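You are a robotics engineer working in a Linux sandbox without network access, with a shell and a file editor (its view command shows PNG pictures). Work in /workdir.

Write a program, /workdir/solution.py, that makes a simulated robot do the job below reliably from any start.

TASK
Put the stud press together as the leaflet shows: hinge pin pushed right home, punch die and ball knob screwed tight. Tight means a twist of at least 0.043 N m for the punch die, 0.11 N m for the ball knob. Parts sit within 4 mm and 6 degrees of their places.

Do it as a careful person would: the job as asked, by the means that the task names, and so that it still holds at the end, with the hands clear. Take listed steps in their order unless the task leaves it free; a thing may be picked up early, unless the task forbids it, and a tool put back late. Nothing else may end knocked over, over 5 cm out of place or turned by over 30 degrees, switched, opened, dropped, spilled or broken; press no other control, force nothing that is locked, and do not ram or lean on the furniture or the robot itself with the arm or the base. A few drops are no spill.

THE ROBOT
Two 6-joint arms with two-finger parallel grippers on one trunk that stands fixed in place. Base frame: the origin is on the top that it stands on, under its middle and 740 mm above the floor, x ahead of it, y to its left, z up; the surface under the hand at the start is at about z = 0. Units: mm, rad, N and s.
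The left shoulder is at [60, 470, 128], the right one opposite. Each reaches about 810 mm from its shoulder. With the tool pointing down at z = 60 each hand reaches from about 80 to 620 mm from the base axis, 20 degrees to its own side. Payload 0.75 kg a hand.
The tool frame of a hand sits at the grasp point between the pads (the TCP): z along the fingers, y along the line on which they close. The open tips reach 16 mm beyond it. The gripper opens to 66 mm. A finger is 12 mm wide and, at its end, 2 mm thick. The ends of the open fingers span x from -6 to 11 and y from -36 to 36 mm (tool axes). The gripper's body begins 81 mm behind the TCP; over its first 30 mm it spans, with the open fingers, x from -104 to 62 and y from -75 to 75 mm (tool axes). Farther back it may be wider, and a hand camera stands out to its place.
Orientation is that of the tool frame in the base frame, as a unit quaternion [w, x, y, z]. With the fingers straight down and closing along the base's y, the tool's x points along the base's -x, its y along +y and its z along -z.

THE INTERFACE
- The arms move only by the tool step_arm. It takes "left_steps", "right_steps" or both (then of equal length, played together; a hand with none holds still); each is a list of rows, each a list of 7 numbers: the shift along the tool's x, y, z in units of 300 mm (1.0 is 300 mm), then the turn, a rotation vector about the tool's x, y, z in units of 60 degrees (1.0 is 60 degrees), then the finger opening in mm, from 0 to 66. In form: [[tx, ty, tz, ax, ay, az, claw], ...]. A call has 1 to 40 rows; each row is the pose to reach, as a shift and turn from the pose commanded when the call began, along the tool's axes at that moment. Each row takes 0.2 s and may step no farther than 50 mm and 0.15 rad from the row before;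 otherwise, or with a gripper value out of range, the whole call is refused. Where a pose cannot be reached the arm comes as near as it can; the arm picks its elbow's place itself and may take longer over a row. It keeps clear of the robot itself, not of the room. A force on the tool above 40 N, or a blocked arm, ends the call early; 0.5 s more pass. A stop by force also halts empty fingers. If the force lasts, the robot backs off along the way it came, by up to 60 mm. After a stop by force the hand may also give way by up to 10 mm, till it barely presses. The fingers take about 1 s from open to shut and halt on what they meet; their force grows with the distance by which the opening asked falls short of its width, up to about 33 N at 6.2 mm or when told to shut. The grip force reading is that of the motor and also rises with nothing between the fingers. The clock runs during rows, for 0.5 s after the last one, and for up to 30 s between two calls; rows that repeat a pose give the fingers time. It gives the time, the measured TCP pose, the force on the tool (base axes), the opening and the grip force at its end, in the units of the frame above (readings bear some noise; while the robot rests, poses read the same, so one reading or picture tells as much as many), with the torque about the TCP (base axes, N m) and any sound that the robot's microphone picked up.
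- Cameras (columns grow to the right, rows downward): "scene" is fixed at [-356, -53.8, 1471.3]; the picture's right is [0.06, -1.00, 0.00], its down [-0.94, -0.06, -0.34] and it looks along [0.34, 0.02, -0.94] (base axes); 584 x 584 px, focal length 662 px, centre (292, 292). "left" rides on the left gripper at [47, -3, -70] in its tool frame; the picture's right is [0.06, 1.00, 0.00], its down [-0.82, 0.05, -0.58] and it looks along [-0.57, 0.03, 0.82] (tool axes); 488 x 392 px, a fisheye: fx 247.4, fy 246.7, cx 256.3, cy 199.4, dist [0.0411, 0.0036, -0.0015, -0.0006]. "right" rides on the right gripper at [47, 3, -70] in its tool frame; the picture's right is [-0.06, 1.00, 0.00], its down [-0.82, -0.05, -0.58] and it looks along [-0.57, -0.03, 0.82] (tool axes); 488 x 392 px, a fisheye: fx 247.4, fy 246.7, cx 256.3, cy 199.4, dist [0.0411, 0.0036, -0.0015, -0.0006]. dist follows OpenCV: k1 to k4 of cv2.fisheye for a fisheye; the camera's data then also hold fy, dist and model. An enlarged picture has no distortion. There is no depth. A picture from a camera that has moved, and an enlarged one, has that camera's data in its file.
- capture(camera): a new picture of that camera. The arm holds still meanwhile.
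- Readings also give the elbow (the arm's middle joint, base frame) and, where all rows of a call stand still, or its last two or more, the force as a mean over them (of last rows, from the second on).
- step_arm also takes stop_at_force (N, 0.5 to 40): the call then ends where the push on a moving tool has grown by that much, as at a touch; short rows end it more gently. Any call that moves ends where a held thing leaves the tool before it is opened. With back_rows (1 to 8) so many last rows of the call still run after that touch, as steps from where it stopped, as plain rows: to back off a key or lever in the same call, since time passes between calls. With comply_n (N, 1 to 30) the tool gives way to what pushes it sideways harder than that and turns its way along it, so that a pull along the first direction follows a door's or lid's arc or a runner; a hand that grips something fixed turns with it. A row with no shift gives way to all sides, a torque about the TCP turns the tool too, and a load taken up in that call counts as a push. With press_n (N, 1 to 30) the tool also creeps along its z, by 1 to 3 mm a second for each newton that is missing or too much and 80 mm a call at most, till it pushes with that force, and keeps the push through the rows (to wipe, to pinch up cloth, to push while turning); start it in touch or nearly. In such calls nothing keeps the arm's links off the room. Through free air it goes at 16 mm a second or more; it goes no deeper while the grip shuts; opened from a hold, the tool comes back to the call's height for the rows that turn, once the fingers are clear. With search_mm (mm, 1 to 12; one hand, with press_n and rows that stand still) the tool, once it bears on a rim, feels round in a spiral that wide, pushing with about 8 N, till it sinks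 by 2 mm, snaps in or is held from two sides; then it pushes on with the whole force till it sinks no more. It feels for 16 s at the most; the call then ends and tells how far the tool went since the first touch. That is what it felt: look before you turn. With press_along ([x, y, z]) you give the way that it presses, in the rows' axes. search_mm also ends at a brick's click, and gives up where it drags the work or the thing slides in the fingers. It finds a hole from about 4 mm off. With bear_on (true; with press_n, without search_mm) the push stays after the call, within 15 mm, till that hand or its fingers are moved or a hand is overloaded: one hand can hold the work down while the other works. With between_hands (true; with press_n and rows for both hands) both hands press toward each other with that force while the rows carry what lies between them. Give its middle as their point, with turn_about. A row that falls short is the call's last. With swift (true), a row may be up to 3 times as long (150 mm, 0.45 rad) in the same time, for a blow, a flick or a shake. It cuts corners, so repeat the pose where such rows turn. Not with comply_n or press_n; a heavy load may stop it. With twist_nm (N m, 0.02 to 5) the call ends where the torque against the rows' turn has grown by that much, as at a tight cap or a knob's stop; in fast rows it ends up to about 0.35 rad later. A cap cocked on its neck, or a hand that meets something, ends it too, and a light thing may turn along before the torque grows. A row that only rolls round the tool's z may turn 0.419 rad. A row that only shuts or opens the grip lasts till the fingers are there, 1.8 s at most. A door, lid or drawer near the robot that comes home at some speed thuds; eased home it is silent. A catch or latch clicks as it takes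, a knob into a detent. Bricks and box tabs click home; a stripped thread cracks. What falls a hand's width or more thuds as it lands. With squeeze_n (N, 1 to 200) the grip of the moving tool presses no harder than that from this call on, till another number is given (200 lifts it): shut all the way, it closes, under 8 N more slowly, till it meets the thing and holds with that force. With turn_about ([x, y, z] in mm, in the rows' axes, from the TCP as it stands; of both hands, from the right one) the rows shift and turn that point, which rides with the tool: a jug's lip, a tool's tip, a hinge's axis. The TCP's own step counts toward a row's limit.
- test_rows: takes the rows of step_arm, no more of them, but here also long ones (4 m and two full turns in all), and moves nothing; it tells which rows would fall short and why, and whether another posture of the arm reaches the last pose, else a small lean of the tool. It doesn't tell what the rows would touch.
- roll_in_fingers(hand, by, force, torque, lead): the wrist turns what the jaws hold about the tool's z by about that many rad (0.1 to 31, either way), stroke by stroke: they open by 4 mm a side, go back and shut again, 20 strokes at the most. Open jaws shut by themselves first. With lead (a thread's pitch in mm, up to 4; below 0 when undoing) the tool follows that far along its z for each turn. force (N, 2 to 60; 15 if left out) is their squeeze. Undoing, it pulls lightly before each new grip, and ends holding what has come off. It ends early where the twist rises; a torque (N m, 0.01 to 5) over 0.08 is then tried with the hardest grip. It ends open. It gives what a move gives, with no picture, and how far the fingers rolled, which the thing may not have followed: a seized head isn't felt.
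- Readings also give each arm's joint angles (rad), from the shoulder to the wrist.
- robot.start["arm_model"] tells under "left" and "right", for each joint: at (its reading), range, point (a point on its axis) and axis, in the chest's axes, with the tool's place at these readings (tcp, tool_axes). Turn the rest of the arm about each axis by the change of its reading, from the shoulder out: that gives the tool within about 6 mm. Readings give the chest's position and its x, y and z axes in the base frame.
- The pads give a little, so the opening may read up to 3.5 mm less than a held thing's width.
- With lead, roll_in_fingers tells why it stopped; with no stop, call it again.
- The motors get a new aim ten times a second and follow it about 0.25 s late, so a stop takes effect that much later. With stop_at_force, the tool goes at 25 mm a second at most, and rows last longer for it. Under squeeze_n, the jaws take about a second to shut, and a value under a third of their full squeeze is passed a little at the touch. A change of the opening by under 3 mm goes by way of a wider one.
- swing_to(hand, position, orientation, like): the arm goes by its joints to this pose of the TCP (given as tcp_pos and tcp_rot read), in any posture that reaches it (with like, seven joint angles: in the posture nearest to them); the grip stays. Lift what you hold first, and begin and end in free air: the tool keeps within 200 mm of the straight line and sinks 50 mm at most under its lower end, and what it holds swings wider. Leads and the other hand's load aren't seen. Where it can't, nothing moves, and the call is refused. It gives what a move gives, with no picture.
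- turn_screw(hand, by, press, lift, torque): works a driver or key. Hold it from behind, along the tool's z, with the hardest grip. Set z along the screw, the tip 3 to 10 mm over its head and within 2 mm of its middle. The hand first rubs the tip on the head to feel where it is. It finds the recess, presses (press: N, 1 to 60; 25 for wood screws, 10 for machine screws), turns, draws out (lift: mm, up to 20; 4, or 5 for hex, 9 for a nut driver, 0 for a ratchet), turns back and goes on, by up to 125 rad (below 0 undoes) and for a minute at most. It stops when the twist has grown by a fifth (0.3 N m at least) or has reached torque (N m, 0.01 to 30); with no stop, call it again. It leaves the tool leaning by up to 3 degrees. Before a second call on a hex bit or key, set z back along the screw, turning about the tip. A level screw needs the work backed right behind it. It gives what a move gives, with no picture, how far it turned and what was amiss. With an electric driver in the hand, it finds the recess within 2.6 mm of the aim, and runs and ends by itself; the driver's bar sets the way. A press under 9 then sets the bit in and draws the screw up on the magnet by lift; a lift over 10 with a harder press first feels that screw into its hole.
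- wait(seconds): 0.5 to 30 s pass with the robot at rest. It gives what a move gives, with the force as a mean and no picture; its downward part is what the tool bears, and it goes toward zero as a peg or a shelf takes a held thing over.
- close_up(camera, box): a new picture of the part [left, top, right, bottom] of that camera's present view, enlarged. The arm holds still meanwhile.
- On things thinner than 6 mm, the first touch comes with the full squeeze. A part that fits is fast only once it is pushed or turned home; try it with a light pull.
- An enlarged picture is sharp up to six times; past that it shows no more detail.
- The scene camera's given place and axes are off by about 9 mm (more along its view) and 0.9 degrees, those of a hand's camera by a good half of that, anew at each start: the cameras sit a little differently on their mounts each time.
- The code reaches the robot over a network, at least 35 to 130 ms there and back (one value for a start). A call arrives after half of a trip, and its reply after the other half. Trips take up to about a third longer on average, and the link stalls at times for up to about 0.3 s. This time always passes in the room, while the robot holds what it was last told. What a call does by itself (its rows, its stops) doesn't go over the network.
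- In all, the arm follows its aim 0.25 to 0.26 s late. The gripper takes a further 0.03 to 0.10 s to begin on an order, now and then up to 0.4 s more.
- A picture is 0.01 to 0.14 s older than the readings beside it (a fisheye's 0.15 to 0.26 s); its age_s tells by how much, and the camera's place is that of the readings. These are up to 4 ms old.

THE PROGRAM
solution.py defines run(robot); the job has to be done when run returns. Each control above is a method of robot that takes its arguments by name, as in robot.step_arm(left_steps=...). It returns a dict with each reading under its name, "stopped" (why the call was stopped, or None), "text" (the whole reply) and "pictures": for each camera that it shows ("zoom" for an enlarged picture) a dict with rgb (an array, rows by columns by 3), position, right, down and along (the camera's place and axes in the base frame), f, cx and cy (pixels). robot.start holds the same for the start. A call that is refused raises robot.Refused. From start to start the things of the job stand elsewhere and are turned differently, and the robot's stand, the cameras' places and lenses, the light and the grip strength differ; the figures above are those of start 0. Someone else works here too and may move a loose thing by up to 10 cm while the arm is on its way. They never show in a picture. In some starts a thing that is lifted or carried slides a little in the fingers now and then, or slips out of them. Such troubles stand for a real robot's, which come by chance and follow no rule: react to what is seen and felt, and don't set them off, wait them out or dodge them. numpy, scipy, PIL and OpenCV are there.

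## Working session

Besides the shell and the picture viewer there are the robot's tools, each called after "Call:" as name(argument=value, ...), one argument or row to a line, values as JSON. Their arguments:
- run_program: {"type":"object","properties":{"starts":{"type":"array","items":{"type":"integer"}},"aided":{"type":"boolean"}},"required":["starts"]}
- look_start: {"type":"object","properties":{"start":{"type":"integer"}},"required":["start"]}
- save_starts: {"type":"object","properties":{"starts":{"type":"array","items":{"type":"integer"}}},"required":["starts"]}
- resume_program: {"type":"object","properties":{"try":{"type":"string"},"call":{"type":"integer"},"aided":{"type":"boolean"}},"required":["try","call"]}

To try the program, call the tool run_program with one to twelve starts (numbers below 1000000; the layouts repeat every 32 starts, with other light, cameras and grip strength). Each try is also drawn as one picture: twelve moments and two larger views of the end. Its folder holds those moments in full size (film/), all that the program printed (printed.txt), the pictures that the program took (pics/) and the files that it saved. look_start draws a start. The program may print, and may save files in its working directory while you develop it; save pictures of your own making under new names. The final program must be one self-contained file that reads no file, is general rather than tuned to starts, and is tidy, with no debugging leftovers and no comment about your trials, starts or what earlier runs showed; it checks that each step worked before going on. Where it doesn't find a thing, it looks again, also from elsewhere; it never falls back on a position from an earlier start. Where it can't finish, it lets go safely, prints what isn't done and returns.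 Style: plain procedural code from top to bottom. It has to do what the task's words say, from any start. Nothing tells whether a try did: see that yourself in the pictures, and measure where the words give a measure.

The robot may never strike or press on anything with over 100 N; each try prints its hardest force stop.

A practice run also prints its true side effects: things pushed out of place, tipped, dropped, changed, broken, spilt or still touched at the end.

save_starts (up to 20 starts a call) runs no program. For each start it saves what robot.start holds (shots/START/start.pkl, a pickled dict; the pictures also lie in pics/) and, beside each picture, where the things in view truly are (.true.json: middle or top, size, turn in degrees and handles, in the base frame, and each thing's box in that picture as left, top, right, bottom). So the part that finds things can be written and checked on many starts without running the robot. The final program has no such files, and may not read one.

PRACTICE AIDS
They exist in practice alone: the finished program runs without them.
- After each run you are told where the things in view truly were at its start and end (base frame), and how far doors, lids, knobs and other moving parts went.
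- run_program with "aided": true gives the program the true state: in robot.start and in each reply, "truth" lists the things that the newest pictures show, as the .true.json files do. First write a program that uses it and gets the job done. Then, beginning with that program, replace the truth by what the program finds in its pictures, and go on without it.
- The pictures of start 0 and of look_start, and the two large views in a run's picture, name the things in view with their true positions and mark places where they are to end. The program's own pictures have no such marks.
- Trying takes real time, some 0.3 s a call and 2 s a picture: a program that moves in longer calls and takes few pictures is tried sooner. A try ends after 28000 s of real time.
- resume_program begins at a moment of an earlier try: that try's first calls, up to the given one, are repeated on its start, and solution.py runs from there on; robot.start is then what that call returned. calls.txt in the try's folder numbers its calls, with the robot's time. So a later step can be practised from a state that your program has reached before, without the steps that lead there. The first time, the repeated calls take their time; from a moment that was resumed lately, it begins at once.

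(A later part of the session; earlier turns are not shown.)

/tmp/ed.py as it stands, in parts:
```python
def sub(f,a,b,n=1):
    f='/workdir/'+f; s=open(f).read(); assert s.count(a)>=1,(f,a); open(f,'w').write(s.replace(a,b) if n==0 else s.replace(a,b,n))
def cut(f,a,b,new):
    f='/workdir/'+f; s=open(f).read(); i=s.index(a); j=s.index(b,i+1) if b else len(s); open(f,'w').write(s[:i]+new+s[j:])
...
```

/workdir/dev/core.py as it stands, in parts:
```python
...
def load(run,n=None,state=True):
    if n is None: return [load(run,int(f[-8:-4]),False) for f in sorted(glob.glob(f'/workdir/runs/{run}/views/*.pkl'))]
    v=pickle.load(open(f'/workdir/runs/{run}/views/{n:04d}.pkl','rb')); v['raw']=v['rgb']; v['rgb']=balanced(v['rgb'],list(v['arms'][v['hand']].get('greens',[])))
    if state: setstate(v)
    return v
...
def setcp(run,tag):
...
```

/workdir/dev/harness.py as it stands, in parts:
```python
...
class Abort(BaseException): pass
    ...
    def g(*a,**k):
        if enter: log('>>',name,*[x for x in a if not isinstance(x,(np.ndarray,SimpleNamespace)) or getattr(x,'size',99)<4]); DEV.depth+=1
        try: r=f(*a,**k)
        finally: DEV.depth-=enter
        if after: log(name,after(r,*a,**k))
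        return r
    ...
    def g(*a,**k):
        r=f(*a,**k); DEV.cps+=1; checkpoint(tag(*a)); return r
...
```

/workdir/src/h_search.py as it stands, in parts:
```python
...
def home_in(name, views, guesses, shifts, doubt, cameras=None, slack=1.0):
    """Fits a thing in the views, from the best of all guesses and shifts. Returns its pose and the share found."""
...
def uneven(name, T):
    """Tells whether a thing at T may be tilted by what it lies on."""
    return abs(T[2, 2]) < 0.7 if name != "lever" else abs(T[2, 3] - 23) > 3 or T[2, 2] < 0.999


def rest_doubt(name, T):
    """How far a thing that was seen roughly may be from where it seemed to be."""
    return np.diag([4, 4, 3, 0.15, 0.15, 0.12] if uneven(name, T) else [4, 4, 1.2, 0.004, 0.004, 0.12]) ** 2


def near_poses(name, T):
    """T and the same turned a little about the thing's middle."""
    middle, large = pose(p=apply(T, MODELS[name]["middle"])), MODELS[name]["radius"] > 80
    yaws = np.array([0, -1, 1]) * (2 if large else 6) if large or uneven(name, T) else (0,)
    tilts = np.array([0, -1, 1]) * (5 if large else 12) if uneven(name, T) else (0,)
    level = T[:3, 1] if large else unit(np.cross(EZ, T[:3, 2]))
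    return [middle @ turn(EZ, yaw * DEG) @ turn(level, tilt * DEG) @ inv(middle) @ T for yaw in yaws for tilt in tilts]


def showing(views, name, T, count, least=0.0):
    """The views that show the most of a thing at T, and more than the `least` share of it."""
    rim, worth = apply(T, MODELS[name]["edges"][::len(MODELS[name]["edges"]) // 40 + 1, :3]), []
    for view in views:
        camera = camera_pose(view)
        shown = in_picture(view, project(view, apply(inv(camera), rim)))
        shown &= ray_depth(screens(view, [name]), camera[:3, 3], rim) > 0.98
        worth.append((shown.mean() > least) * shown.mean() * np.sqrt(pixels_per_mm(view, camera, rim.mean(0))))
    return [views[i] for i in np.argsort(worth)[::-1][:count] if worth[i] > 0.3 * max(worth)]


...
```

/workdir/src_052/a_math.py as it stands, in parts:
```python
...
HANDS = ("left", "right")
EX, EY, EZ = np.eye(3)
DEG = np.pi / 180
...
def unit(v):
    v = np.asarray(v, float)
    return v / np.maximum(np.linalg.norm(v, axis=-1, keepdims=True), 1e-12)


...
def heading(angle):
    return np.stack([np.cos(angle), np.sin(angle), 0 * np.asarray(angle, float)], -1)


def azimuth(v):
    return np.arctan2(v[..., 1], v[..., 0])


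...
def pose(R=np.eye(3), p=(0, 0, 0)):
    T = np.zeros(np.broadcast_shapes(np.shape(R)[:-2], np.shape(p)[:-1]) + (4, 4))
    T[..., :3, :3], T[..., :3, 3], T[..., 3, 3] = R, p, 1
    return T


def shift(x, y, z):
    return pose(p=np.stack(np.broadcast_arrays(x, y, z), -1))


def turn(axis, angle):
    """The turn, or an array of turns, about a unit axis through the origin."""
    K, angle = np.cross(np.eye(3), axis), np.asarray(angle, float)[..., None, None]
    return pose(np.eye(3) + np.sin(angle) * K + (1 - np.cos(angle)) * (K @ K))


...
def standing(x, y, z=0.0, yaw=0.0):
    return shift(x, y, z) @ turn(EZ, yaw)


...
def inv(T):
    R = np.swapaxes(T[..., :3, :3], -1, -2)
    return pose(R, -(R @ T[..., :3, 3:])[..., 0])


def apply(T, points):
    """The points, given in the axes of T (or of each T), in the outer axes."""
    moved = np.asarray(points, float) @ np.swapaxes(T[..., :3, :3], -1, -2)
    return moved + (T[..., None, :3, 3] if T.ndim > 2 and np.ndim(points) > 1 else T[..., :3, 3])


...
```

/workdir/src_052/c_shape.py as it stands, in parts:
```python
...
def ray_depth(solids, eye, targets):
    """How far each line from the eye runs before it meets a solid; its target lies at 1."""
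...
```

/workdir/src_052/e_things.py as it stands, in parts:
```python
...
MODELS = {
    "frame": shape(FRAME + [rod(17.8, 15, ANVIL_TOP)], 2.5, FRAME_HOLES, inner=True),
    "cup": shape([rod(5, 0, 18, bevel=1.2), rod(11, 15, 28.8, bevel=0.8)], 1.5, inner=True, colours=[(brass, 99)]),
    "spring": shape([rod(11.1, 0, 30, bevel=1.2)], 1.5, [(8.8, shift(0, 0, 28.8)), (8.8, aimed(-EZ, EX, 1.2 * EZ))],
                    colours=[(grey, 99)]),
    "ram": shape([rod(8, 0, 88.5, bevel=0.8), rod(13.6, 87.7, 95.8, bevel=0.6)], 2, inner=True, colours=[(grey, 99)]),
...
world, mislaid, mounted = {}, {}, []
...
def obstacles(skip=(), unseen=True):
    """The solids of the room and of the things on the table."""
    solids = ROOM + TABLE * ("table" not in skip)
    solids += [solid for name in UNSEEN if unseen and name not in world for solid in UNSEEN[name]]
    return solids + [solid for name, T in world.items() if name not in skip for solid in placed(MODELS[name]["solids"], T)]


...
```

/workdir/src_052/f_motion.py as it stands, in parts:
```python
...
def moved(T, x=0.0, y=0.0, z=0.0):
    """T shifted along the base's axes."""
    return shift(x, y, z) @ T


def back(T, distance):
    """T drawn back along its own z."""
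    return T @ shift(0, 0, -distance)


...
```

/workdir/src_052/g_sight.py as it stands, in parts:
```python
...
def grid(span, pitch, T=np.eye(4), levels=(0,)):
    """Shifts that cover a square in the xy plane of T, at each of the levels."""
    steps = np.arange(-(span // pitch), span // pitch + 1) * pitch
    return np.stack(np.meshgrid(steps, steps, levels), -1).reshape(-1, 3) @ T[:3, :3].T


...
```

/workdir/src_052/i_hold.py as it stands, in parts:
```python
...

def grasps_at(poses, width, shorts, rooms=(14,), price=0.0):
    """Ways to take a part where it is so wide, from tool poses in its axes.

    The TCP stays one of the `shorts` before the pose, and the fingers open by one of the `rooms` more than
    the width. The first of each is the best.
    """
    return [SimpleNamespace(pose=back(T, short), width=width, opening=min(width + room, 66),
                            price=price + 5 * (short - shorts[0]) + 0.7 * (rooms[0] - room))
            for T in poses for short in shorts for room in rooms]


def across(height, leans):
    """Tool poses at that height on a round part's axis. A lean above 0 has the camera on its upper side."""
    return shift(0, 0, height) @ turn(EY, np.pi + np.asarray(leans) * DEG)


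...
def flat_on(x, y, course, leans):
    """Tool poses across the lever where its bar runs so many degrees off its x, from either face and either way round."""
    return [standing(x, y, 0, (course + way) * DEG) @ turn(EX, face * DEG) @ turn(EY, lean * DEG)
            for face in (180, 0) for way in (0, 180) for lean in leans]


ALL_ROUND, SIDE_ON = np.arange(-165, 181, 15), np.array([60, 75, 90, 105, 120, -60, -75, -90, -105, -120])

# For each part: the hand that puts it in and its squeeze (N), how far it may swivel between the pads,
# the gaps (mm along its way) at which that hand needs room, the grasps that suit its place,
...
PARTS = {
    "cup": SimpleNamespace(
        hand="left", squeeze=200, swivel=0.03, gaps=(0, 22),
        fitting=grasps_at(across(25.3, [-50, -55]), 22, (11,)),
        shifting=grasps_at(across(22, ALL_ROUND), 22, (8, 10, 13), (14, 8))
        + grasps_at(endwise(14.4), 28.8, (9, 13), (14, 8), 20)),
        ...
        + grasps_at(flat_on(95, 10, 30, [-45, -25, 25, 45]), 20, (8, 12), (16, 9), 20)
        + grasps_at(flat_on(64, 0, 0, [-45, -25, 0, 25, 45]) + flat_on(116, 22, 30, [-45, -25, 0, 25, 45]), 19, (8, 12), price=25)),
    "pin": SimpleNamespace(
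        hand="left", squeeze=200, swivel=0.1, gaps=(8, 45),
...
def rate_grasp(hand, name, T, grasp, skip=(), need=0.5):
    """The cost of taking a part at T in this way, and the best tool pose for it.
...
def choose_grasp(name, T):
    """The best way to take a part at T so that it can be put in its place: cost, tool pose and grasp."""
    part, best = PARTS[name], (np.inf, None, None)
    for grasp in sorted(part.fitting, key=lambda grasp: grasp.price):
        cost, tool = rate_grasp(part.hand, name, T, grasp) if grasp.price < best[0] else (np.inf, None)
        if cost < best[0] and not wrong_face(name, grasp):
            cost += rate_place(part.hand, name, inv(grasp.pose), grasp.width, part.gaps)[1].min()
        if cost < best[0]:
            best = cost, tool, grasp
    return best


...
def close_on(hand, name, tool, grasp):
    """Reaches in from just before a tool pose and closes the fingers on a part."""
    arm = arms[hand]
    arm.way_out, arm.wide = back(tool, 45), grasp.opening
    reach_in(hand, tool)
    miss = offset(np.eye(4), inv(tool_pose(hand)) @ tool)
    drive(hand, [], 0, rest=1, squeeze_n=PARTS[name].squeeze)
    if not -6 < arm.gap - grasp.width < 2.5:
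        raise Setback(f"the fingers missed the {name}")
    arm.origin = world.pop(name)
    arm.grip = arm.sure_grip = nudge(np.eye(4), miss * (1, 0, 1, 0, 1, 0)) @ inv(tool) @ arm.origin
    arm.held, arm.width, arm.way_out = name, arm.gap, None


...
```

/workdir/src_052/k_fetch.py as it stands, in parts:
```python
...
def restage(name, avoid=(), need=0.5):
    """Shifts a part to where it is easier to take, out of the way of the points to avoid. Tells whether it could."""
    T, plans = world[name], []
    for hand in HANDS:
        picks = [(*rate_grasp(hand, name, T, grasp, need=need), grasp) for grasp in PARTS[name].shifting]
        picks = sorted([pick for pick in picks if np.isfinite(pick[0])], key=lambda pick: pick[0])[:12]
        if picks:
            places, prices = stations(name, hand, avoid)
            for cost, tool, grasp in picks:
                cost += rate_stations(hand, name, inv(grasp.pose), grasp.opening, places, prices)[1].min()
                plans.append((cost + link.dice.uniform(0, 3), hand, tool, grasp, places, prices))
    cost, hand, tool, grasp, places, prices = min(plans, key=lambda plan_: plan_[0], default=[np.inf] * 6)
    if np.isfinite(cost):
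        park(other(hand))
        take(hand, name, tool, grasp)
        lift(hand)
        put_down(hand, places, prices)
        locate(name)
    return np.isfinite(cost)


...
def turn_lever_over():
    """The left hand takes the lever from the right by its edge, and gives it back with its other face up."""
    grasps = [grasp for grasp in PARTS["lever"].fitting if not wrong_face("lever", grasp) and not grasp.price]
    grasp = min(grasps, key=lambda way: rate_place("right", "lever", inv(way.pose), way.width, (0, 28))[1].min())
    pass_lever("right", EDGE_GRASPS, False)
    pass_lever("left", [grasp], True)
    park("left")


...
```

```bash
cd /workdir && python3 - <<'E'
exec(open('dev/ed.py').read())
f='src/i_hold.py'
cut(f,'def grasps_at(','def across','''def grasps_at(poses, width, shorts, rooms=(14,), price=0.0, askew=(0,)):
    """Ways to take a part where it is so wide, from tool poses in its axes.

    The TCP stays one of the `shorts` before the pose, and the fingers open by one of the `rooms` more than
    the width. The first of each is the best. Fingers that come in so many degrees `askew` turn the part square.
    """
    return [SimpleNamespace(pose=back(T @ turn(EX, angle * DEG), short), grip=inv(back(T, short)), width=width,
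                            opening=min(width + room, 66), price=price + 5 * (short - shorts[0]) + 0.7 * (rooms[0] - room))
            for T in poses for short in shorts for room in rooms for angle in askew]


''')
sub(f,'''        + grasps_at(flat_on(64, 0, 0, [-45, -25, 0, 25, 45]) + flat_on(116, 22, 30, [-45, -25, 0, 25, 45]), 19, (8, 12), price=25)),
''','''        + grasps_at([T for at in OFF_MIDDLE for T in flat_on(*at, [-45, -25, 0, 25, 45])], 19, (8, 12), price=25)
        + grasps_at([T for at in [(95, 10, 30), *OFF_MIDDLE] for T in flat_on(*at, [0])], 19, (7, 11), (16,), 30, (-22, 22))),
''')
sub(f,'''-90, -105, -120])
''','''-90, -105, -120])
OFF_MIDDLE = [(64, 0, 0), (116, 22, 30), (50, 0, 0)]
''')
sub(f,'inv(grasp.pose), grasp.width','grasp.grip, grasp.width')
sub(f,'''(1, 0, 1, 0, 1, 0)) @ inv(tool) @ arm.origin''','''(1, 0, 1, 0, 1, 0)) @ grasp.grip''')
sub('src/k_fetch.py','inv(grasp.pose), grasp.opening','grasp.grip, grasp.opening')
sub('src/k_fetch.py','inv(way.pose)','way.grip')
f='src/h_search.py'
sub(f,'''    return abs(T[2, 2]) < 0.7 if name != "lever" else abs(T[2, 3] - 23) > 3 or T[2, 2] < 0.999
''','''    return abs(T[2, 2]) < 0.7 if name != "lever" else name in mislaid or abs(T[2, 3] - 23) > 3 or T[2, 2] < 0.999
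''')
cut(f,'def near_poses(','def showing','''def near_poses(name, T):
    """T and the same turned a little about the thing's middle."""
    middle, large = pose(p=apply(T, MODELS[name]["middle"])), MODELS[name]["radius"] > 80
    yaws = np.array([0, -1, 1]) * (2 if large else 6) if large or uneven(name, T) else (0,)
    tilts = np.array([0, -1, 1]) * (5 if large else 12) if uneven(name, T) else (0,)
    rolls = (0, -20, 20) if large and uneven(name, T) else (0,)
    long = T[:3, :3] @ heading(19 * DEG) if large else T[:3, 2]
    turns = [turn(EZ, yaw * DEG) @ turn(unit(np.cross(EZ, long)), tilt * DEG) @ turn(long, angle * DEG)
             for yaw in yaws for tilt in tilts for angle in rolls]
    return middle @ np.array(turns) @ inv(middle) @ T


''')
E
grep -n "def unit" -A4 src/a_math.py; grep -n "def turn" -A10 src/a_math.py
cat > /tmp/mcl.py <<'E'
exec(open('/workdir/dev/core.py').read())
setcp(sys.argv[1],'punch'); world.pop('lever'); rng=np.random.default_rng(int(sys.argv[2]))
E=MODELS['lever']['edges'][::3,:3]; com=np.array([92,15,0.]); sol=obstacles(['lever'],False)
def height(T):
    P=apply(T,E); g=1e6*(1-ray_depth(sol,1e6*EZ,P*(1,1,0))); return (g-P[:,2]).max()
bad=0;n=0;costs=[]
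while n<30:
    p=apply(world['lever tray'],(rng.uniform(-150,150),rng.uniform(-120,120),0)); yaw=rng.uniform(0,6.28); face=rng.integers(2)
    mk=lambda a,b: standing(p[0],p[1],0,yaw)@turn(EY,b*DEG)@turn(EX,a*DEG+face*np.pi)@turn(EZ,-19*DEG)@shift(*-com)
    a=b=0; h=height(mk(0,0))
    if h>40: continue
    for step in (4,2,1):
        for _ in range(30):
            c=[(height(mk(a+da*step,b+db*step/3)),a+da*step,b+db*step/3) for da in(-1,0,1) for db in(-2,-1,0,1,2)]
            m=min(c)
            if m[0]>h-1e-3 or abs(m[1])>45: break
            h,a,b=m
    T=moved(mk(a,b),z=h); n+=1
    best=lambda gs,hs: min(rate_grasp(hh,'lever',T,g)[0] for g in gs for hh in hs if (T@g.pose)[2,2]<0)
    c1=best(PARTS['lever'].fitting,['right']); c2=best(PARTS['lever'].shifting,['right']) if c1>99 else 0
    c3=min(rate_grasp(hh,'lever',T,g,need=-3)[0] for g in PARTS['lever'].shifting for hh in HANDS if (T@g.pose)[2,2]<0) if c2>999 else 0
    print(f'{p[:2].round()} roll {a:.0f} pitch {b:.0f} h {h:.0f}: fit {c1:.0f} shift {c2:.0f} wedge {c3:.0f}',flush=True) if c1>99 else None
E
time python3 /tmp/mcl.py 052_start111 1; python3 - <<'E'
exec(open('/workdir/dev/core.py').read())
v=load('052_start111',692); T=world['lever']
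print(sorted(round(rate_grasp('right','lever',T,g)[0]) if np.isfinite(rate_grasp('right','lever',T,g)[0]) else 999 for g in PARTS['lever'].shifting)[:8], len(PARTS['lever'].shifting))
mislaid['lever']=T
for ns in ([594,596],[603,605],[615,617],[619,621]):
    views=[load('052_start111',n) for n in ns]
    G=moved(turn(EZ,azimuth(T[:3,0]))@shift(*-MODELS['lever']['middle']),218,-246,24)
    t=time.time(); S,share=home_in('lever',views,near_poses('lever',G),grid(8,1.6,levels=(-4,-2,0,2,4)),rest_doubt('lever',G)); print(ns,round(share,2),apply(S,MODELS['lever']['middle']).round(),S[:3,2].round(2),round(time.time()-t,1))
E
```

```text
19:def unit(v):
20-    v = np.asarray(v, float)
21-    return v / np.maximum(np.linalg.norm(v, axis=-1, keepdims=True), 1e-12)
22-
23-
58:def turn(axis, angle):
59-    """The turn, or an array of turns, about a unit axis through the origin."""
60-    K, angle = np.cross(np.eye(3), axis), np.asarray(angle, float)[..., None, None]
61-    return pose(np.eye(3) + np.sin(angle) * K + (1 - np.cos(angle)) * (K @ K))
62-
63-
64-SPINS = turn(EZ, np.arange(0, 360, 10) * DEG)
65-
66-
67-def standing(x, y, z=0.0, yaw=0.0):
68-    return shift(x, y, z) @ turn(EZ, yaw)
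[  37. -127.] roll 11 pitch 2 h 8: fit inf shift 61 wedge 0
[ 238. -185.] roll -2 pitch 2 h 14: fit inf shift 43 wedge 0
[ 239. -303.] roll 0 pitch 0 h 16: fit inf shift 38 wedge 0
[ 253. -197.] roll 3 pitch 0 h 16: fit inf shift 39 wedge 0
[  69. -175.] roll -1 pitch 2 h 14: fit inf shift 46 wedge 0
[ 130. -214.] roll -19 pitch 4 h 15: fit inf shift 59 wedge 0
[30, 31, 34, 35, 37, 37, 40, 42] 260
[594, 596] 0.82 [ 216. -241.   18.] [ 0.29 -0.36  0.89] 1.1
[603, 605] 0.85 [ 216. -241.   18.] [ 0.3  -0.36  0.88] 1.0
[615, 617] 0.87 [ 216. -241.   18.] [ 0.3  -0.36  0.88] 1.0
[619, 621] 0.86 [ 216. -241.   18.] [ 0.3  -0.36  0.89] 1.0
real	0m15.296s
user	0m15.322s
sys	0m0.090s
```

```bash
cd /workdir; ls; ls src dev; wc -l src/*.py; cat dev/harness.py
```

```text
dev
pics
runs
shots
solution.py
src
src_047
src_049
src_050
src_051
src_052
start0
dev:
all.py
build.py
chaos.py
core.py
ed.py
ends.sh
harness.py
last.sh
lib0.py
mc.py
mont.py
mv.py
names.py
old
pins.pkl
pintrial.py
plot.py
regauge.py
res.py
rolls.py
sh.sh
shares.py
stat.py
stiff.py
strokes.py
tools.py
tv.py
vw.py

src:
a_math.py
b_arm.py
c_shape.py
d_image.py
e_things.py
f_motion.py
g_sight.py
h_search.py
i_hold.py
j_frame.py
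k_fetch.py
l_steps.py
   111 src/a_math.py
   106 src/b_arm.py
   171 src/c_shape.py
   199 src/d_image.py
   175 src/e_things.py
   290 src/f_motion.py
   246 src/g_sight.py
   386 src/h_search.py
   259 src/i_hold.py
   148 src/j_frame.py
   238 src/k_fetch.py
   513 src/l_steps.py
  2842 total

import sys,traceback
DEV=SimpleNamespace(n=0,t=0,truth={},last=None,t0=time.time(),depth=0,cps=0)
def fm(x):
    if isinstance(x,(float,np.floating)): return round(float(x),2)
    if isinstance(x,np.ndarray): return x.round(1).tolist() if x.size<8 else 'at'+str(x[:3,3].round(1).tolist()) if x.shape==(4,4) else f'<{x.shape}>'
    if isinstance(x,(list,tuple)): return [fm(y) for y in x] if len(x)<14 else '<list>'
    if isinstance(x,dict): return '<d>'
    if isinstance(x,SimpleNamespace): return '<g>'
    if isinstance(x,np.bool_): return bool(x)
    return x
def log(*a):
    with open('log.txt','a') as f: print(f'[{DEV.n} {DEV.t:.0f}s]'+' '*DEV.depth,*[fm(x) for x in a],file=f)
NAMES={'stud press frame':'frame','cup die':'cup','return spring':'spring','press lever':'lever','hinge pin':'pin','punch die':'punch','ball knob':'knob','stud press leaflet':'leaflet'}
def _note(r):
    for t in r.get('truth') or []: DEV.truth[NAMES.get(t['name'],t['name'])]=t
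    if 't' in r: DEV.t=r['t']
    DEV.last=r
def extra(r): return [l for l in r['text'].split('\n') if l and not l.strip().startswith(('stops so far','left_','right_','chest','t:','left joints','right joints'))]
class Proxy:
    def __init__(s,r): s.r=r; s.start=r.start; s.Refused=r.Refused; _note(r.start)
    def __getattr__(s,k):
        def f(**kw):
            if DEV.t>DEV.max_t: raise Abort('out of time')
            DEV.n+=1
            try: r=getattr(s.r,k)(**kw)
            except s.Refused as e: log('REFUSED',k,e,chain()); raise
            _note(r)
            if 'left_tcp_pos' in r:
                with open('moves.pkl','ab') as f: pickle.dump((DEV.n,k,kw,{a:b for a,b in r.items() if a not in('pictures','truth','text')}),f)
            if k not in('capture','close_up') and (extra(r) or r.get('stopped')): log('   >',k,str({a:b for a,b in kw.items() if 'steps' not in a}),r.get('stopped'),str([x for x in extra(r) if not r.get('stopped') or r['stopped'][:30] not in x]))
            return r
        return f
def chain(): return '>'.join(f.name for f in traceback.extract_stack() if f.name in globals() and f.name not in('run','finish','assemble','chain','g'))
class Abort(BaseException): pass
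DEV.max_setbacks=6; DEV.max_t=3000; DEV.setbacks=0
def _sb(s,m):
    Exception.__init__(s,m); log('!!! SETBACK',m,chain()); DEV.setbacks+=1
    if DEV.setbacks>=DEV.max_setbacks: raise Abort('too many setbacks')
Setback.__init__=_sb
_as_view=as_view
def as_view(hand,picture):
    v=_as_view(hand,picture); v['n']=DEV.n
    os.makedirs('views',exist_ok=True)
    pickle.dump(dict(v,rgb=picture['rgb'],truth=dict(DEV.truth),world=dict(world),arms={h:dict(vars(a)) for h,a in arms.items()}),open(f'views/{DEV.n:04d}.pkl','wb'))
    return v
def checkpoint(tag,**more):
    pickle.dump(dict(n=DEV.n,arms={h:vars(a) for h,a in arms.items()},world=world,survey=vars(survey),truth=DEV.truth,more=more,mounted=list(mounted),mislaid=mislaid),open(f'cp_{tag}.pkl','wb')); log('CHECKPOINT',tag,'call',DEV.n,'real',round(time.time()-DEV.t0),'cpu',round(time.process_time()))
def restore(path):
    d=pickle.load(open(path,'rb')); DEV.n=d['n']; DEV.truth=d['truth']
    for h in HANDS: vars(arms[h]).update(d['arms'][h])
    world.clear(); world.update(d['world']); vars(survey).update(d['survey']); mounted[:]=d.get('mounted',[]); mislaid.update(d.get('mislaid',{}))
    return d['more']
def st(h,tag='',ref=None):
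    a=arms[h]; T=tool_pose(h); F=world['frame']
    log(tag,h[0],'tcp(frame)',apply(inv(F),T[:3,3]).round(1),'lag',(offset(T,tool_pose(h,a.goal))*[1,1,1,57,57,57]).round(1),'F',(a.force@F[:3,:3]).round(1),'T',(a.torque@F[:3,:3]).round(2),'gap',a.gap,a.squeeze)
def true_frame():
    t=DEV.truth['frame']; return standing(*t['centre'][:2],0,(t['yaw']-90)*DEG)@inv(FRAME_MIDDLE)
def start(robot,cp=None):
    link.robot=Proxy(robot)
    if 'left_tcp_pos' in robot.start: take_readings(robot.start)
    S=pickle.load(open(os.path.dirname(cp)+'/lens.pkl','rb')) if cp else {h:{k:v for k,v in robot.start['pictures'][h].items() if k!='rgb'} for h in HANDS}
    DEV.lens=S; pickle.dump(S,open('lens.pkl','wb'))
    if cp:
        m=restore(cp)
        if "left_tcp_pos" in robot.start: take_readings(robot.start)
        return m
    for h in HANDS: as_view(h,robot.start['pictures'][h])
def report(h):
    log(h,'offs',(arms[h].errors[JOINT_LINKS]*57.3).round(2),'mount',(arms[h].errors[-6:]*[1,1,1,57,57,57]).round(1),'frame err',(offset(true_frame(),world['frame'])[[0,1,5]]*[1,1,57]).round(1) if 'frame' in DEV.truth else '',str([(round(float(s['share']),2),round(float(s['misfit']),1)) for s in survey.sightings if s['hand']==h]))
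def tr(n):
    if n not in DEV.truth or 'frame' not in DEV.truth: return ''
    t=DEV.truth[n]; return f"TRUE {t['centre']} in frame {apply(inv(true_frame()),t['centre']).round(1).tolist()} yaw {t['yaw']} tilt {t['tilt']}"
def rel(*names):
    link.robot.capture(camera='scene')
    for n in names: log('   ',n,tr(n))
def held(h):
    a=arms[h]
    if not a.held: return ''
    o=off_place(a.held,held_pose(h)); return f"{a.held} aside {o[0]:.1f} gap {o[1]:.1f} tilt {o[2]/DEG:.1f} lag {(offset(tool_pose(h),tool_pose(h,a.goal))[:3]@world['frame'][:3,:3]).round(1)} fingers {a.gap}"
def traced(name,after=lambda r,*a,**k: r,enter=False):
    f=globals()[name]
    def g(*a,**k):
        if enter: log('>>',name,*[x for x in a if not isinstance(x,(np.ndarray,SimpleNamespace)) or getattr(x,'size',99)<4]); DEV.depth+=1
        try: r=f(*a,**k)
        finally: DEV.depth-=enter
        if after: log(name,after(r,*a,**k))
        return r
    globals()[name]=g
    for k_,v in STEPS.items():
        if v is f: STEPS[k_]=g
def where(n):
    if n not in world: return None
    o=off_place(n,world[n]) if n in PLACES else (99,0,0)
    return (apply(world[n],MODELS[n]['middle']),'z',world[n][:3,2].round(2).tolist(),f'aside {o[0]:.1f} gap {o[1]:.1f} tilt {o[2]/DEG:.1f}' if o[0]<25 else '',tr(n))
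traced('spot',lambda r,n,*a,**k:str((n,[(round(float(x[1]),2),round(float(x[2]),2),apply(x[3],MODELS[n]['middle']).round().tolist()) for x in r[:2]])))
traced('look_closely',lambda r,n,*a:(n,r,where(n)))
traced('inspect',lambda r,n,*a:(n,r,where(n)))
traced('still_there',lambda r,n,*a:(n,r))
traced('search_frame',lambda r,*a:(r,round(float(survey.sightings[-1]['share']),2) if r else '',(world['frame']@PIVOT)[:2,3] if r else '',azimuth(world['frame'][:3,0])/DEG if r else ''))
traced('choose_grasp',lambda r,n,T:(n,r[0],(r[2].price,r[2].opening,'tool z',r[1][:3,2]) if r[2] else ''))
traced('plan_frame',lambda r:(r[0],r[1]/DEG,r[2]))
traced('take',lambda r,h,*a:(arms[h].gap,arms[h].squeeze),True)
traced('gauge',lambda r,h,*a,**k:held(h))
traced('hover',lambda r,h,*a,**k:held(h))
traced('feed',lambda r,h,*a,**k:held(h))
traced('work_pin_in',lambda r,h,*a,**k:held(h))
traced('thread_in',lambda r,h,*a,**k:held(h),True)
traced('slot_lever',lambda r,h,*a,**k:held(h),True)
traced('roll',lambda r,h,a,*b,**k:(h,a,'q5',arms[h].q[5],'T',float(arms[h].torque@tool_pose(h)[:3,2]),'gap',arms[h].gap,arms[h].squeeze,'tcp',apply(inv(world['frame']),tool_pose(h)[:3,3])))
traced('gap_seen'); traced('ram_lift'); traced('show_hole',lambda r,h:r/DEG); traced('circle',lambda r,h,t,a,rad:(h,rad))
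traced('find_hole',lambda r,*a:None if r is None else r.round(2).tolist())
for _n in 'make_room seek set_frame drag_frame turn_frame restage put_down locate screw_home clear_hands let_go bring fit_cup fit_spring fit_ram fit_punch fit_lever fit_pin fit_knob straighten_lever reach_for_knob'.split(): traced(_n,None,True)
def checkpointed(name,tag):
    f=globals()[name]
    def g(*a,**k):
        r=f(*a,**k); DEV.cps+=1; checkpoint(tag(*a)); return r
    globals()[name]=g
_look_round=look_round
def look_round():
    first='leaflet' not in world; _look_round()
    if first: report('left'); report('right'); checkpoint('seen')
checkpointed('set_frame',lambda:'frame')
_note_frame=note_frame
def note_frame(T):
    _note_frame(T)
    if sys._getframe(1).f_code.co_name=='assemble': checkpoint(mounted[-1])
_home_in=home_in
def home_in(name,views,guesses,shifts,doubt,cameras=None,slack=1.0):
    T,sh=_home_in(name,views,guesses,shifts,doubt,cameras,slack)
    if len(views)<=2:
        log('     fit',name,[v['n'] for v in views],round(float(sh),2),'moved',(offset(guesses[0],T)*[1,1,1,57,57,57]).round(1))
        os.makedirs('fits',exist_ok=True)
        for v,c in zip(views,cameras or [camera_pose(v) for v in views]): cv2.imwrite(f'fits/{v["n"]:04d}_{name}.jpg',draw(v,c,[(MODELS[name],T)],1,scr=screens(v,[name])))
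    return T,sh
_settle=settle
def settle(hand,target,within=0.8,tries=6,weights=(1,1,1),pivot=np.eye(4)):
    n=DEV.n; m0=offset(tool_pose(hand)@pivot,target@pivot); r=_settle(hand,target,within,tries,weights,pivot); m=offset(tool_pose(hand)@pivot,target@pivot)
    with open('settle.txt','a') as f: print(n,hand[0],within,tries,DEV.n-n,r,round(norm(m0[:3]*weights),1),round(norm(m[:3]*weights),1),arms[hand].drag.round(2),file=f)
    return r
def whole(robot,cp=None):
    start(robot,cp)
    try: finish(robot)
    except Abort as e: log('ABORT',str(e)); print('ABORT',e); DEV.max_t=1e9
    except Exception: log(traceback.format_exc()); print(traceback.format_exc()[-300:])
    log('END',mounted,'real',round(time.time()-DEV.t0),'cpu',round(time.process_time())); rel(*PLACES)

def sway_(): return (inv(world['frame'])@place_of('knob'))[:3,3].round(1).tolist()
traced('anchors_for',lambda r,n,v:(n,r[1],sway_() if n in('knob',) else ''))
_swing=swing_straight
def swing_straight(h):
    log('swing from',sway_(),tr('knob'),'tcp',apply(inv(world['frame']),tool_pose(h)[:3,3])); _swing(h); link.robot.capture(camera='scene'); log('swung',tr('knob'),'tcp',apply(inv(world['frame']),tool_pose(h)[:3,3]))
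traced('lever_sway',lambda r,h:(r,sway_(),tr('knob')))
traced('probe',lambda r,h,*a:(r,held(h)))
```

```bash
cd /workdir; cat dev/build.py dev/all.py dev/chaos.py; cat src/a_math.py src/b_arm.py
```

```text
import glob,sys
s=''.join(open(f).read() for f in sorted(glob.glob('/workdir/src/[a-z]_*.py')))
if len(sys.argv)>1: s+=''.join(open(f'/workdir/dev/{n}.py').read() for n in ['tools','harness']+sys.argv[1:])
compile(s,'solution.py','exec'); open('/workdir/solution.py','w').write(s); print(len(s.split('\n')),'lines')
def run(robot): whole(robot)
def sway_(): return (inv(world['frame'])@place_of('knob'))[:3,3].round(1).tolist()
traced('anchors_for',lambda r,n,v:(n,r[1],sway_() if n in('knob',) else ''))
traced('pass_lever',lambda r,h,*a:(arms[other(h)].gap,tr('lever')),True)
DEV.max_setbacks=17; DEV.max_t=3400
CH=SimpleNamespace(rows=None,drops={},rng=None,p=0.55,flip=False,off=False)
_lift=lift
def lift(hand):
    n=arms[hand].held
    CH.rows=None
    if not CH.off and CH.drops.get(n,0)<1 and sum(CH.drops.values())<5 and CH.rng.random()<CH.p: CH.rows=int(CH.rng.integers(5,24)); CH.hand=hand
    _lift(hand)
_send=send
def send(hand,rows,**o):
    a=arms[hand]
    if CH.rows is not None and hand==CH.hand:
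        if not a.held: CH.rows=None
        elif len(rows)>CH.rows:
            k=max(CH.rows,2); CH.rows=None; CH.drops[a.held]=CH.drops.get(a.held,0)+1
            rows=[list(r) for r in rows[:k+1]]
            for r in rows[-3:]: r[6]=a.width+8
            rows+=[rows[-1][:6]+[0.0]]*5
            log('CHAOS drop',a.held)
        else: CH.rows-=len(rows)
    return _send(hand,rows,**o)
_fit_lever=STEPS['lever']
def flip_first():
    if CH.flip:
        CH.flip=False; CH.off=True; log('CHAOS flip')
        try:
            fetch('lever'); pass_lever('right',EDGE_GRASPS,False)
            pass_lever('left',[g for g in PARTS['lever'].fitting if wrong_face('lever',g) and g.price==15],True); park('left')
            put_down('right',*stations('lever','right')); locate('lever')
        finally: CH.drops['lever']=1; CH.off=False
    _fit_lever()
STEPS['lever']=flip_first
def run(robot):
    CH.rng=np.random.default_rng(int(robot.start['pictures']['left']['rgb'].sum())); CH.flip=CH.rng.random()<0.4
    whole(robot)
"""Puts the stud press together: cup die, spring, ram, punch die, lever, hinge pin, ball knob.

Lengths are in mm, angles in rad, poses are 4 x 4 matrices in the base frame.
"""
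from contextlib import suppress
from types import SimpleNamespace

import cv2
import numpy as np
from scipy.spatial.transform import Rotation

HANDS = ("left", "right")
EX, EY, EZ = np.eye(3)
DEG = np.pi / 180


# ---------------------------------------------------------------- poses

def unit(v):
    v = np.asarray(v, float)
    return v / np.maximum(np.linalg.norm(v, axis=-1, keepdims=True), 1e-12)


def norm(v):
    return np.linalg.norm(v, axis=-1)


def wrap(angle):
    return (angle + np.pi) % (2 * np.pi) - np.pi


def heading(angle):
    return np.stack([np.cos(angle), np.sin(angle), 0 * np.asarray(angle, float)], -1)


def azimuth(v):
    return np.arctan2(v[..., 1], v[..., 0])


def rotation(vector):
    return cv2.Rodrigues(np.array(vector, float))[0]


def rotvec(R):
    return Rotation.from_matrix(R[..., :3, :3]).as_rotvec()


def pose(R=np.eye(3), p=(0, 0, 0)):
    T = np.zeros(np.broadcast_shapes(np.shape(R)[:-2], np.shape(p)[:-1]) + (4, 4))
    T[..., :3, :3], T[..., :3, 3], T[..., 3, 3] = R, p, 1
    return T


def shift(x, y, z):
    return pose(p=np.stack(np.broadcast_arrays(x, y, z), -1))


def turn(axis, angle):
    """The turn, or an array of turns, about a unit axis through the origin."""
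    K, angle = np.cross(np.eye(3), axis), np.asarray(angle, float)[..., None, None]
    return pose(np.eye(3) + np.sin(angle) * K + (1 - np.cos(angle)) * (K @ K))


SPINS = turn(EZ, np.arange(0, 360, 10) * DEG)


def standing(x, y, z=0.0, yaw=0.0):
    return shift(x, y, z) @ turn(EZ, yaw)


def aimed(z, x, p=(0, 0, 0)):
    """The pose at p with this z axis, and its x axis as near to x as can be."""
    z = unit(z)
    y = unit(np.cross(z, x))
    return pose(np.stack(np.broadcast_arrays(np.cross(y, z), y, z), -1), p)


def inv(T):
    R = np.swapaxes(T[..., :3, :3], -1, -2)
    return pose(R, -(R @ T[..., :3, 3:])[..., 0])


def apply(T, points):
    """The points, given in the axes of T (or of each T), in the outer axes."""
    moved = np.asarray(points, float) @ np.swapaxes(T[..., :3, :3], -1, -2)
    return moved + (T[..., None, :3, 3] if T.ndim > 2 and np.ndim(points) > 1 else T[..., :3, 3])


def nudge(T, d):
    """T shifted by d[:3] and turned by d[3:] about its own origin, in the outer axes."""
    return pose(rotation(d[3:]) @ T[:3, :3], T[:3, 3] + d[:3])


def offset(A, B):
    """The nudge that takes pose A to pose B."""
    return np.concatenate([B[..., :3, 3] - A[..., :3, 3], rotvec(B @ inv(A))], -1)


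def between(A, B, share):
    return nudge(A, offset(A, B) * share)


def angle_between(a, b):
    return np.arccos(np.clip(np.dot(unit(a), unit(b)), -1, 1))


def carry(arm):
    """Maps a nudge at one point to the nudge of a point that lies this far from it."""
    M = np.eye(6)
    M[:3, 3:] = np.cross(np.eye(3), arm).T
    return M


# ---------------------------------------------------------------- the arms and their errors

SHOULDER = {"left": np.array([60.0, 470.0, 128.0]), "right": np.array([60.0, -470.0, 128.0])}
JOINT_SIGN = {"left": np.array([-1, 1, 1, -1, 1, -1.0]), "right": np.ones(6)}
UPPER_ARM, FOREARM, HAND_LENGTH, CRANK = 305.9, 299.9, 199.8, 0.1961
JOINT_LOW = np.array([-2.4, -1.7, 0.55, -2.95, 0.2, -2.95])
JOINT_HIGH = np.array([2.4, 1.15, 2.95, 2.95, 2.12, 2.95])
STIFFNESS = np.array([65.0, 265.0, 227.0, 32.0, 55.0, 10.4])  # N m / rad

# From shoulder to TCP: (turns or slides, axis, joint, fixed value, how far off it may be).
CHAIN = [(0, 0, None, 0, 1.0), (0, 1, None, 0, 1.0), (0, 2, None, 0, 1.0),
         (1, 0, None, 0, 0.003), (1, 1, None, 0, 0.003), (1, 2, 0, 0, 0.03),
         (1, 0, None, 0, 0.002), (1, 1, 1, CRANK, 0.02), (0, 2, None, UPPER_ARM, 1.0),
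         (1, 0, None, 0, 0.002), (1, 1, 2, -CRANK, 0.02), (0, 2, None, FOREARM, 1.0),
         (1, 2, 3, 0, 0.05), (1, 0, None, 0, 0.002), (1, 1, 4, 0, 0.04),
         (1, 0, None, 0, 0.002), (1, 2, 5, 0, 0.05), (0, 2, None, HAND_LENGTH, 0.3)]
JOINT_LINKS = [i for i, link in enumerate(CHAIN) if link[2] is not None]
MOUNT_DOUBT = [5.0] * 3 + [0.008] * 3
ARM_DOUBT = np.array([link[4] for link in CHAIN] + MOUNT_DOUBT)


def chain_pose(hand, q, errors):
    """The TCP at motor angles q, and its nudge for a unit of each error."""
    R, p = np.eye(3), SHOULDER[hand]
    axes, points = [], []
    for (turns, axis, joint, value, _), error in zip(CHAIN, errors):
        value = value + error + (0 if joint is None else q[joint])
        axes.append(R[:, axis])
        points.append(p)
        if turns:
            R = R @ rotation(np.eye(3)[axis] * value)
        else:
            p = p + R[:, axis] * value
    axes = np.array(axes)
    turning = np.array([[link[0]] for link in CHAIN])
    moves = np.where(turning, np.cross(axes, p - np.array(points)), axes)
    return pose(R, p), np.hstack([moves, axes * turning]).T


def arm_points(hand, q):
    """Elbow, wrist and TCP pose of the ideal arm, for one posture or an array of them."""
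    q = np.moveaxis(q, -1, 0)
    T = turn(EZ, q[0])
    elbow = SHOULDER[hand] + (T @ turn(EY, q[1] + CRANK))[..., :3, 2] * UPPER_ARM
    T = T @ turn(EY, q[1] + q[2])
    wrist = elbow + T[..., :3, 2] * FOREARM
    T = T @ turn(EZ, q[3]) @ turn(EY, q[4]) @ turn(EZ, q[5])
    return elbow, wrist, pose(T[..., :3, :3], wrist + T[..., :3, 2] * HAND_LENGTH)


def ideal_pose(hand, q):
    return arm_points(hand, q)[2]


def ideal_joints(hand, T):
    """The ideal arm's angles for T, with the elbow up; a straight arm where T is too far."""
    d = T[..., :3, 3] - HAND_LENGTH * T[..., :3, 2] - SHOULDER[hand]
    far = np.clip(norm(d), 30, UPPER_ARM + FOREARM - 0.01)
    rise = np.arctan2(norm(d[..., :2]), d[..., 2])
    upper = rise - np.arccos((UPPER_ARM ** 2 + far ** 2 - FOREARM ** 2) / (2 * UPPER_ARM * far))
    fore = rise + np.arccos((FOREARM ** 2 + far ** 2 - UPPER_ARM ** 2) / (2 * FOREARM * far))
    M = turn(EY, -fore) @ turn(EZ, -azimuth(d)) @ T
    return np.stack([azimuth(d), upper - CRANK, fore - upper + CRANK,
                     np.arctan2(M[..., 1, 2], M[..., 0, 2]), np.arccos(np.clip(M[..., 2, 2], -1, 1)),
                     np.arctan2(M[..., 2, 1], -M[..., 2, 0])], -1)


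def joint_room(hand, q):
    """How far each posture is from the ends of the joints' ranges and from above the shoulder."""
    wrist = arm_points(hand, q)[1] - SHOULDER[hand]
    out = np.sum(wrist * heading(q[..., 0]), -1)
    return np.minimum(np.minimum(q - JOINT_LOW, JOINT_HIGH - q).min(-1), (out - 110) / 300)


arms = {hand: SimpleNamespace(errors=np.zeros(len(ARM_DOUBT)), play=np.zeros(6), drag=np.full(6, 0.9),
                              opening=66.0, wide=0, held=None, way_out=None, greens=[]) for hand in HANDS}


def tool_pose(hand, q=None):
    """Where the TCP truly is, by what is known of the arm's errors."""
    return chain_pose(hand, arms[hand].q if q is None else q, arms[hand].errors)[0]


def rough_joints(hand, T):
    """Motor angles for T, or an array of poses, to about a millimetre."""
    return ideal_joints(hand, T) - arms[hand].errors[JOINT_LINKS]


def exact_joints(hand, T):
    q = rough_joints(hand, T)
    for _ in range(2):
        reached, rates = chain_pose(hand, q, arms[hand].errors)
        q = q + np.clip(np.linalg.lstsq(rates[:, JOINT_LINKS], offset(reached, T), rcond=1e-6)[0], -0.1, 0.1)
    return q


def motor_angles(hand, reply):
    """The motor angles that agree best with the rounded readings of joints and TCP."""
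    q = np.delete(reply[hand + "_joint angles"], 2) * JOINT_SIGN[hand]
    read = pose(Rotation.from_quat(np.roll(reply[hand + "_tcp_rot"], -1)).as_matrix(), reply[hand + "_tcp_pos"])
    reached, rates = chain_pose(hand, q, np.zeros(len(CHAIN)))
    weight = 1 / np.array([0.1] * 3 + [6e-4] * 3 + [3e-4] * 6)
    A, b = np.vstack([rates[:, JOINT_LINKS], np.eye(6)]), np.append(offset(reached, read), np.zeros(6))
    return q + np.linalg.lstsq(A * weight[:, None], b * weight, rcond=None)[0]
```

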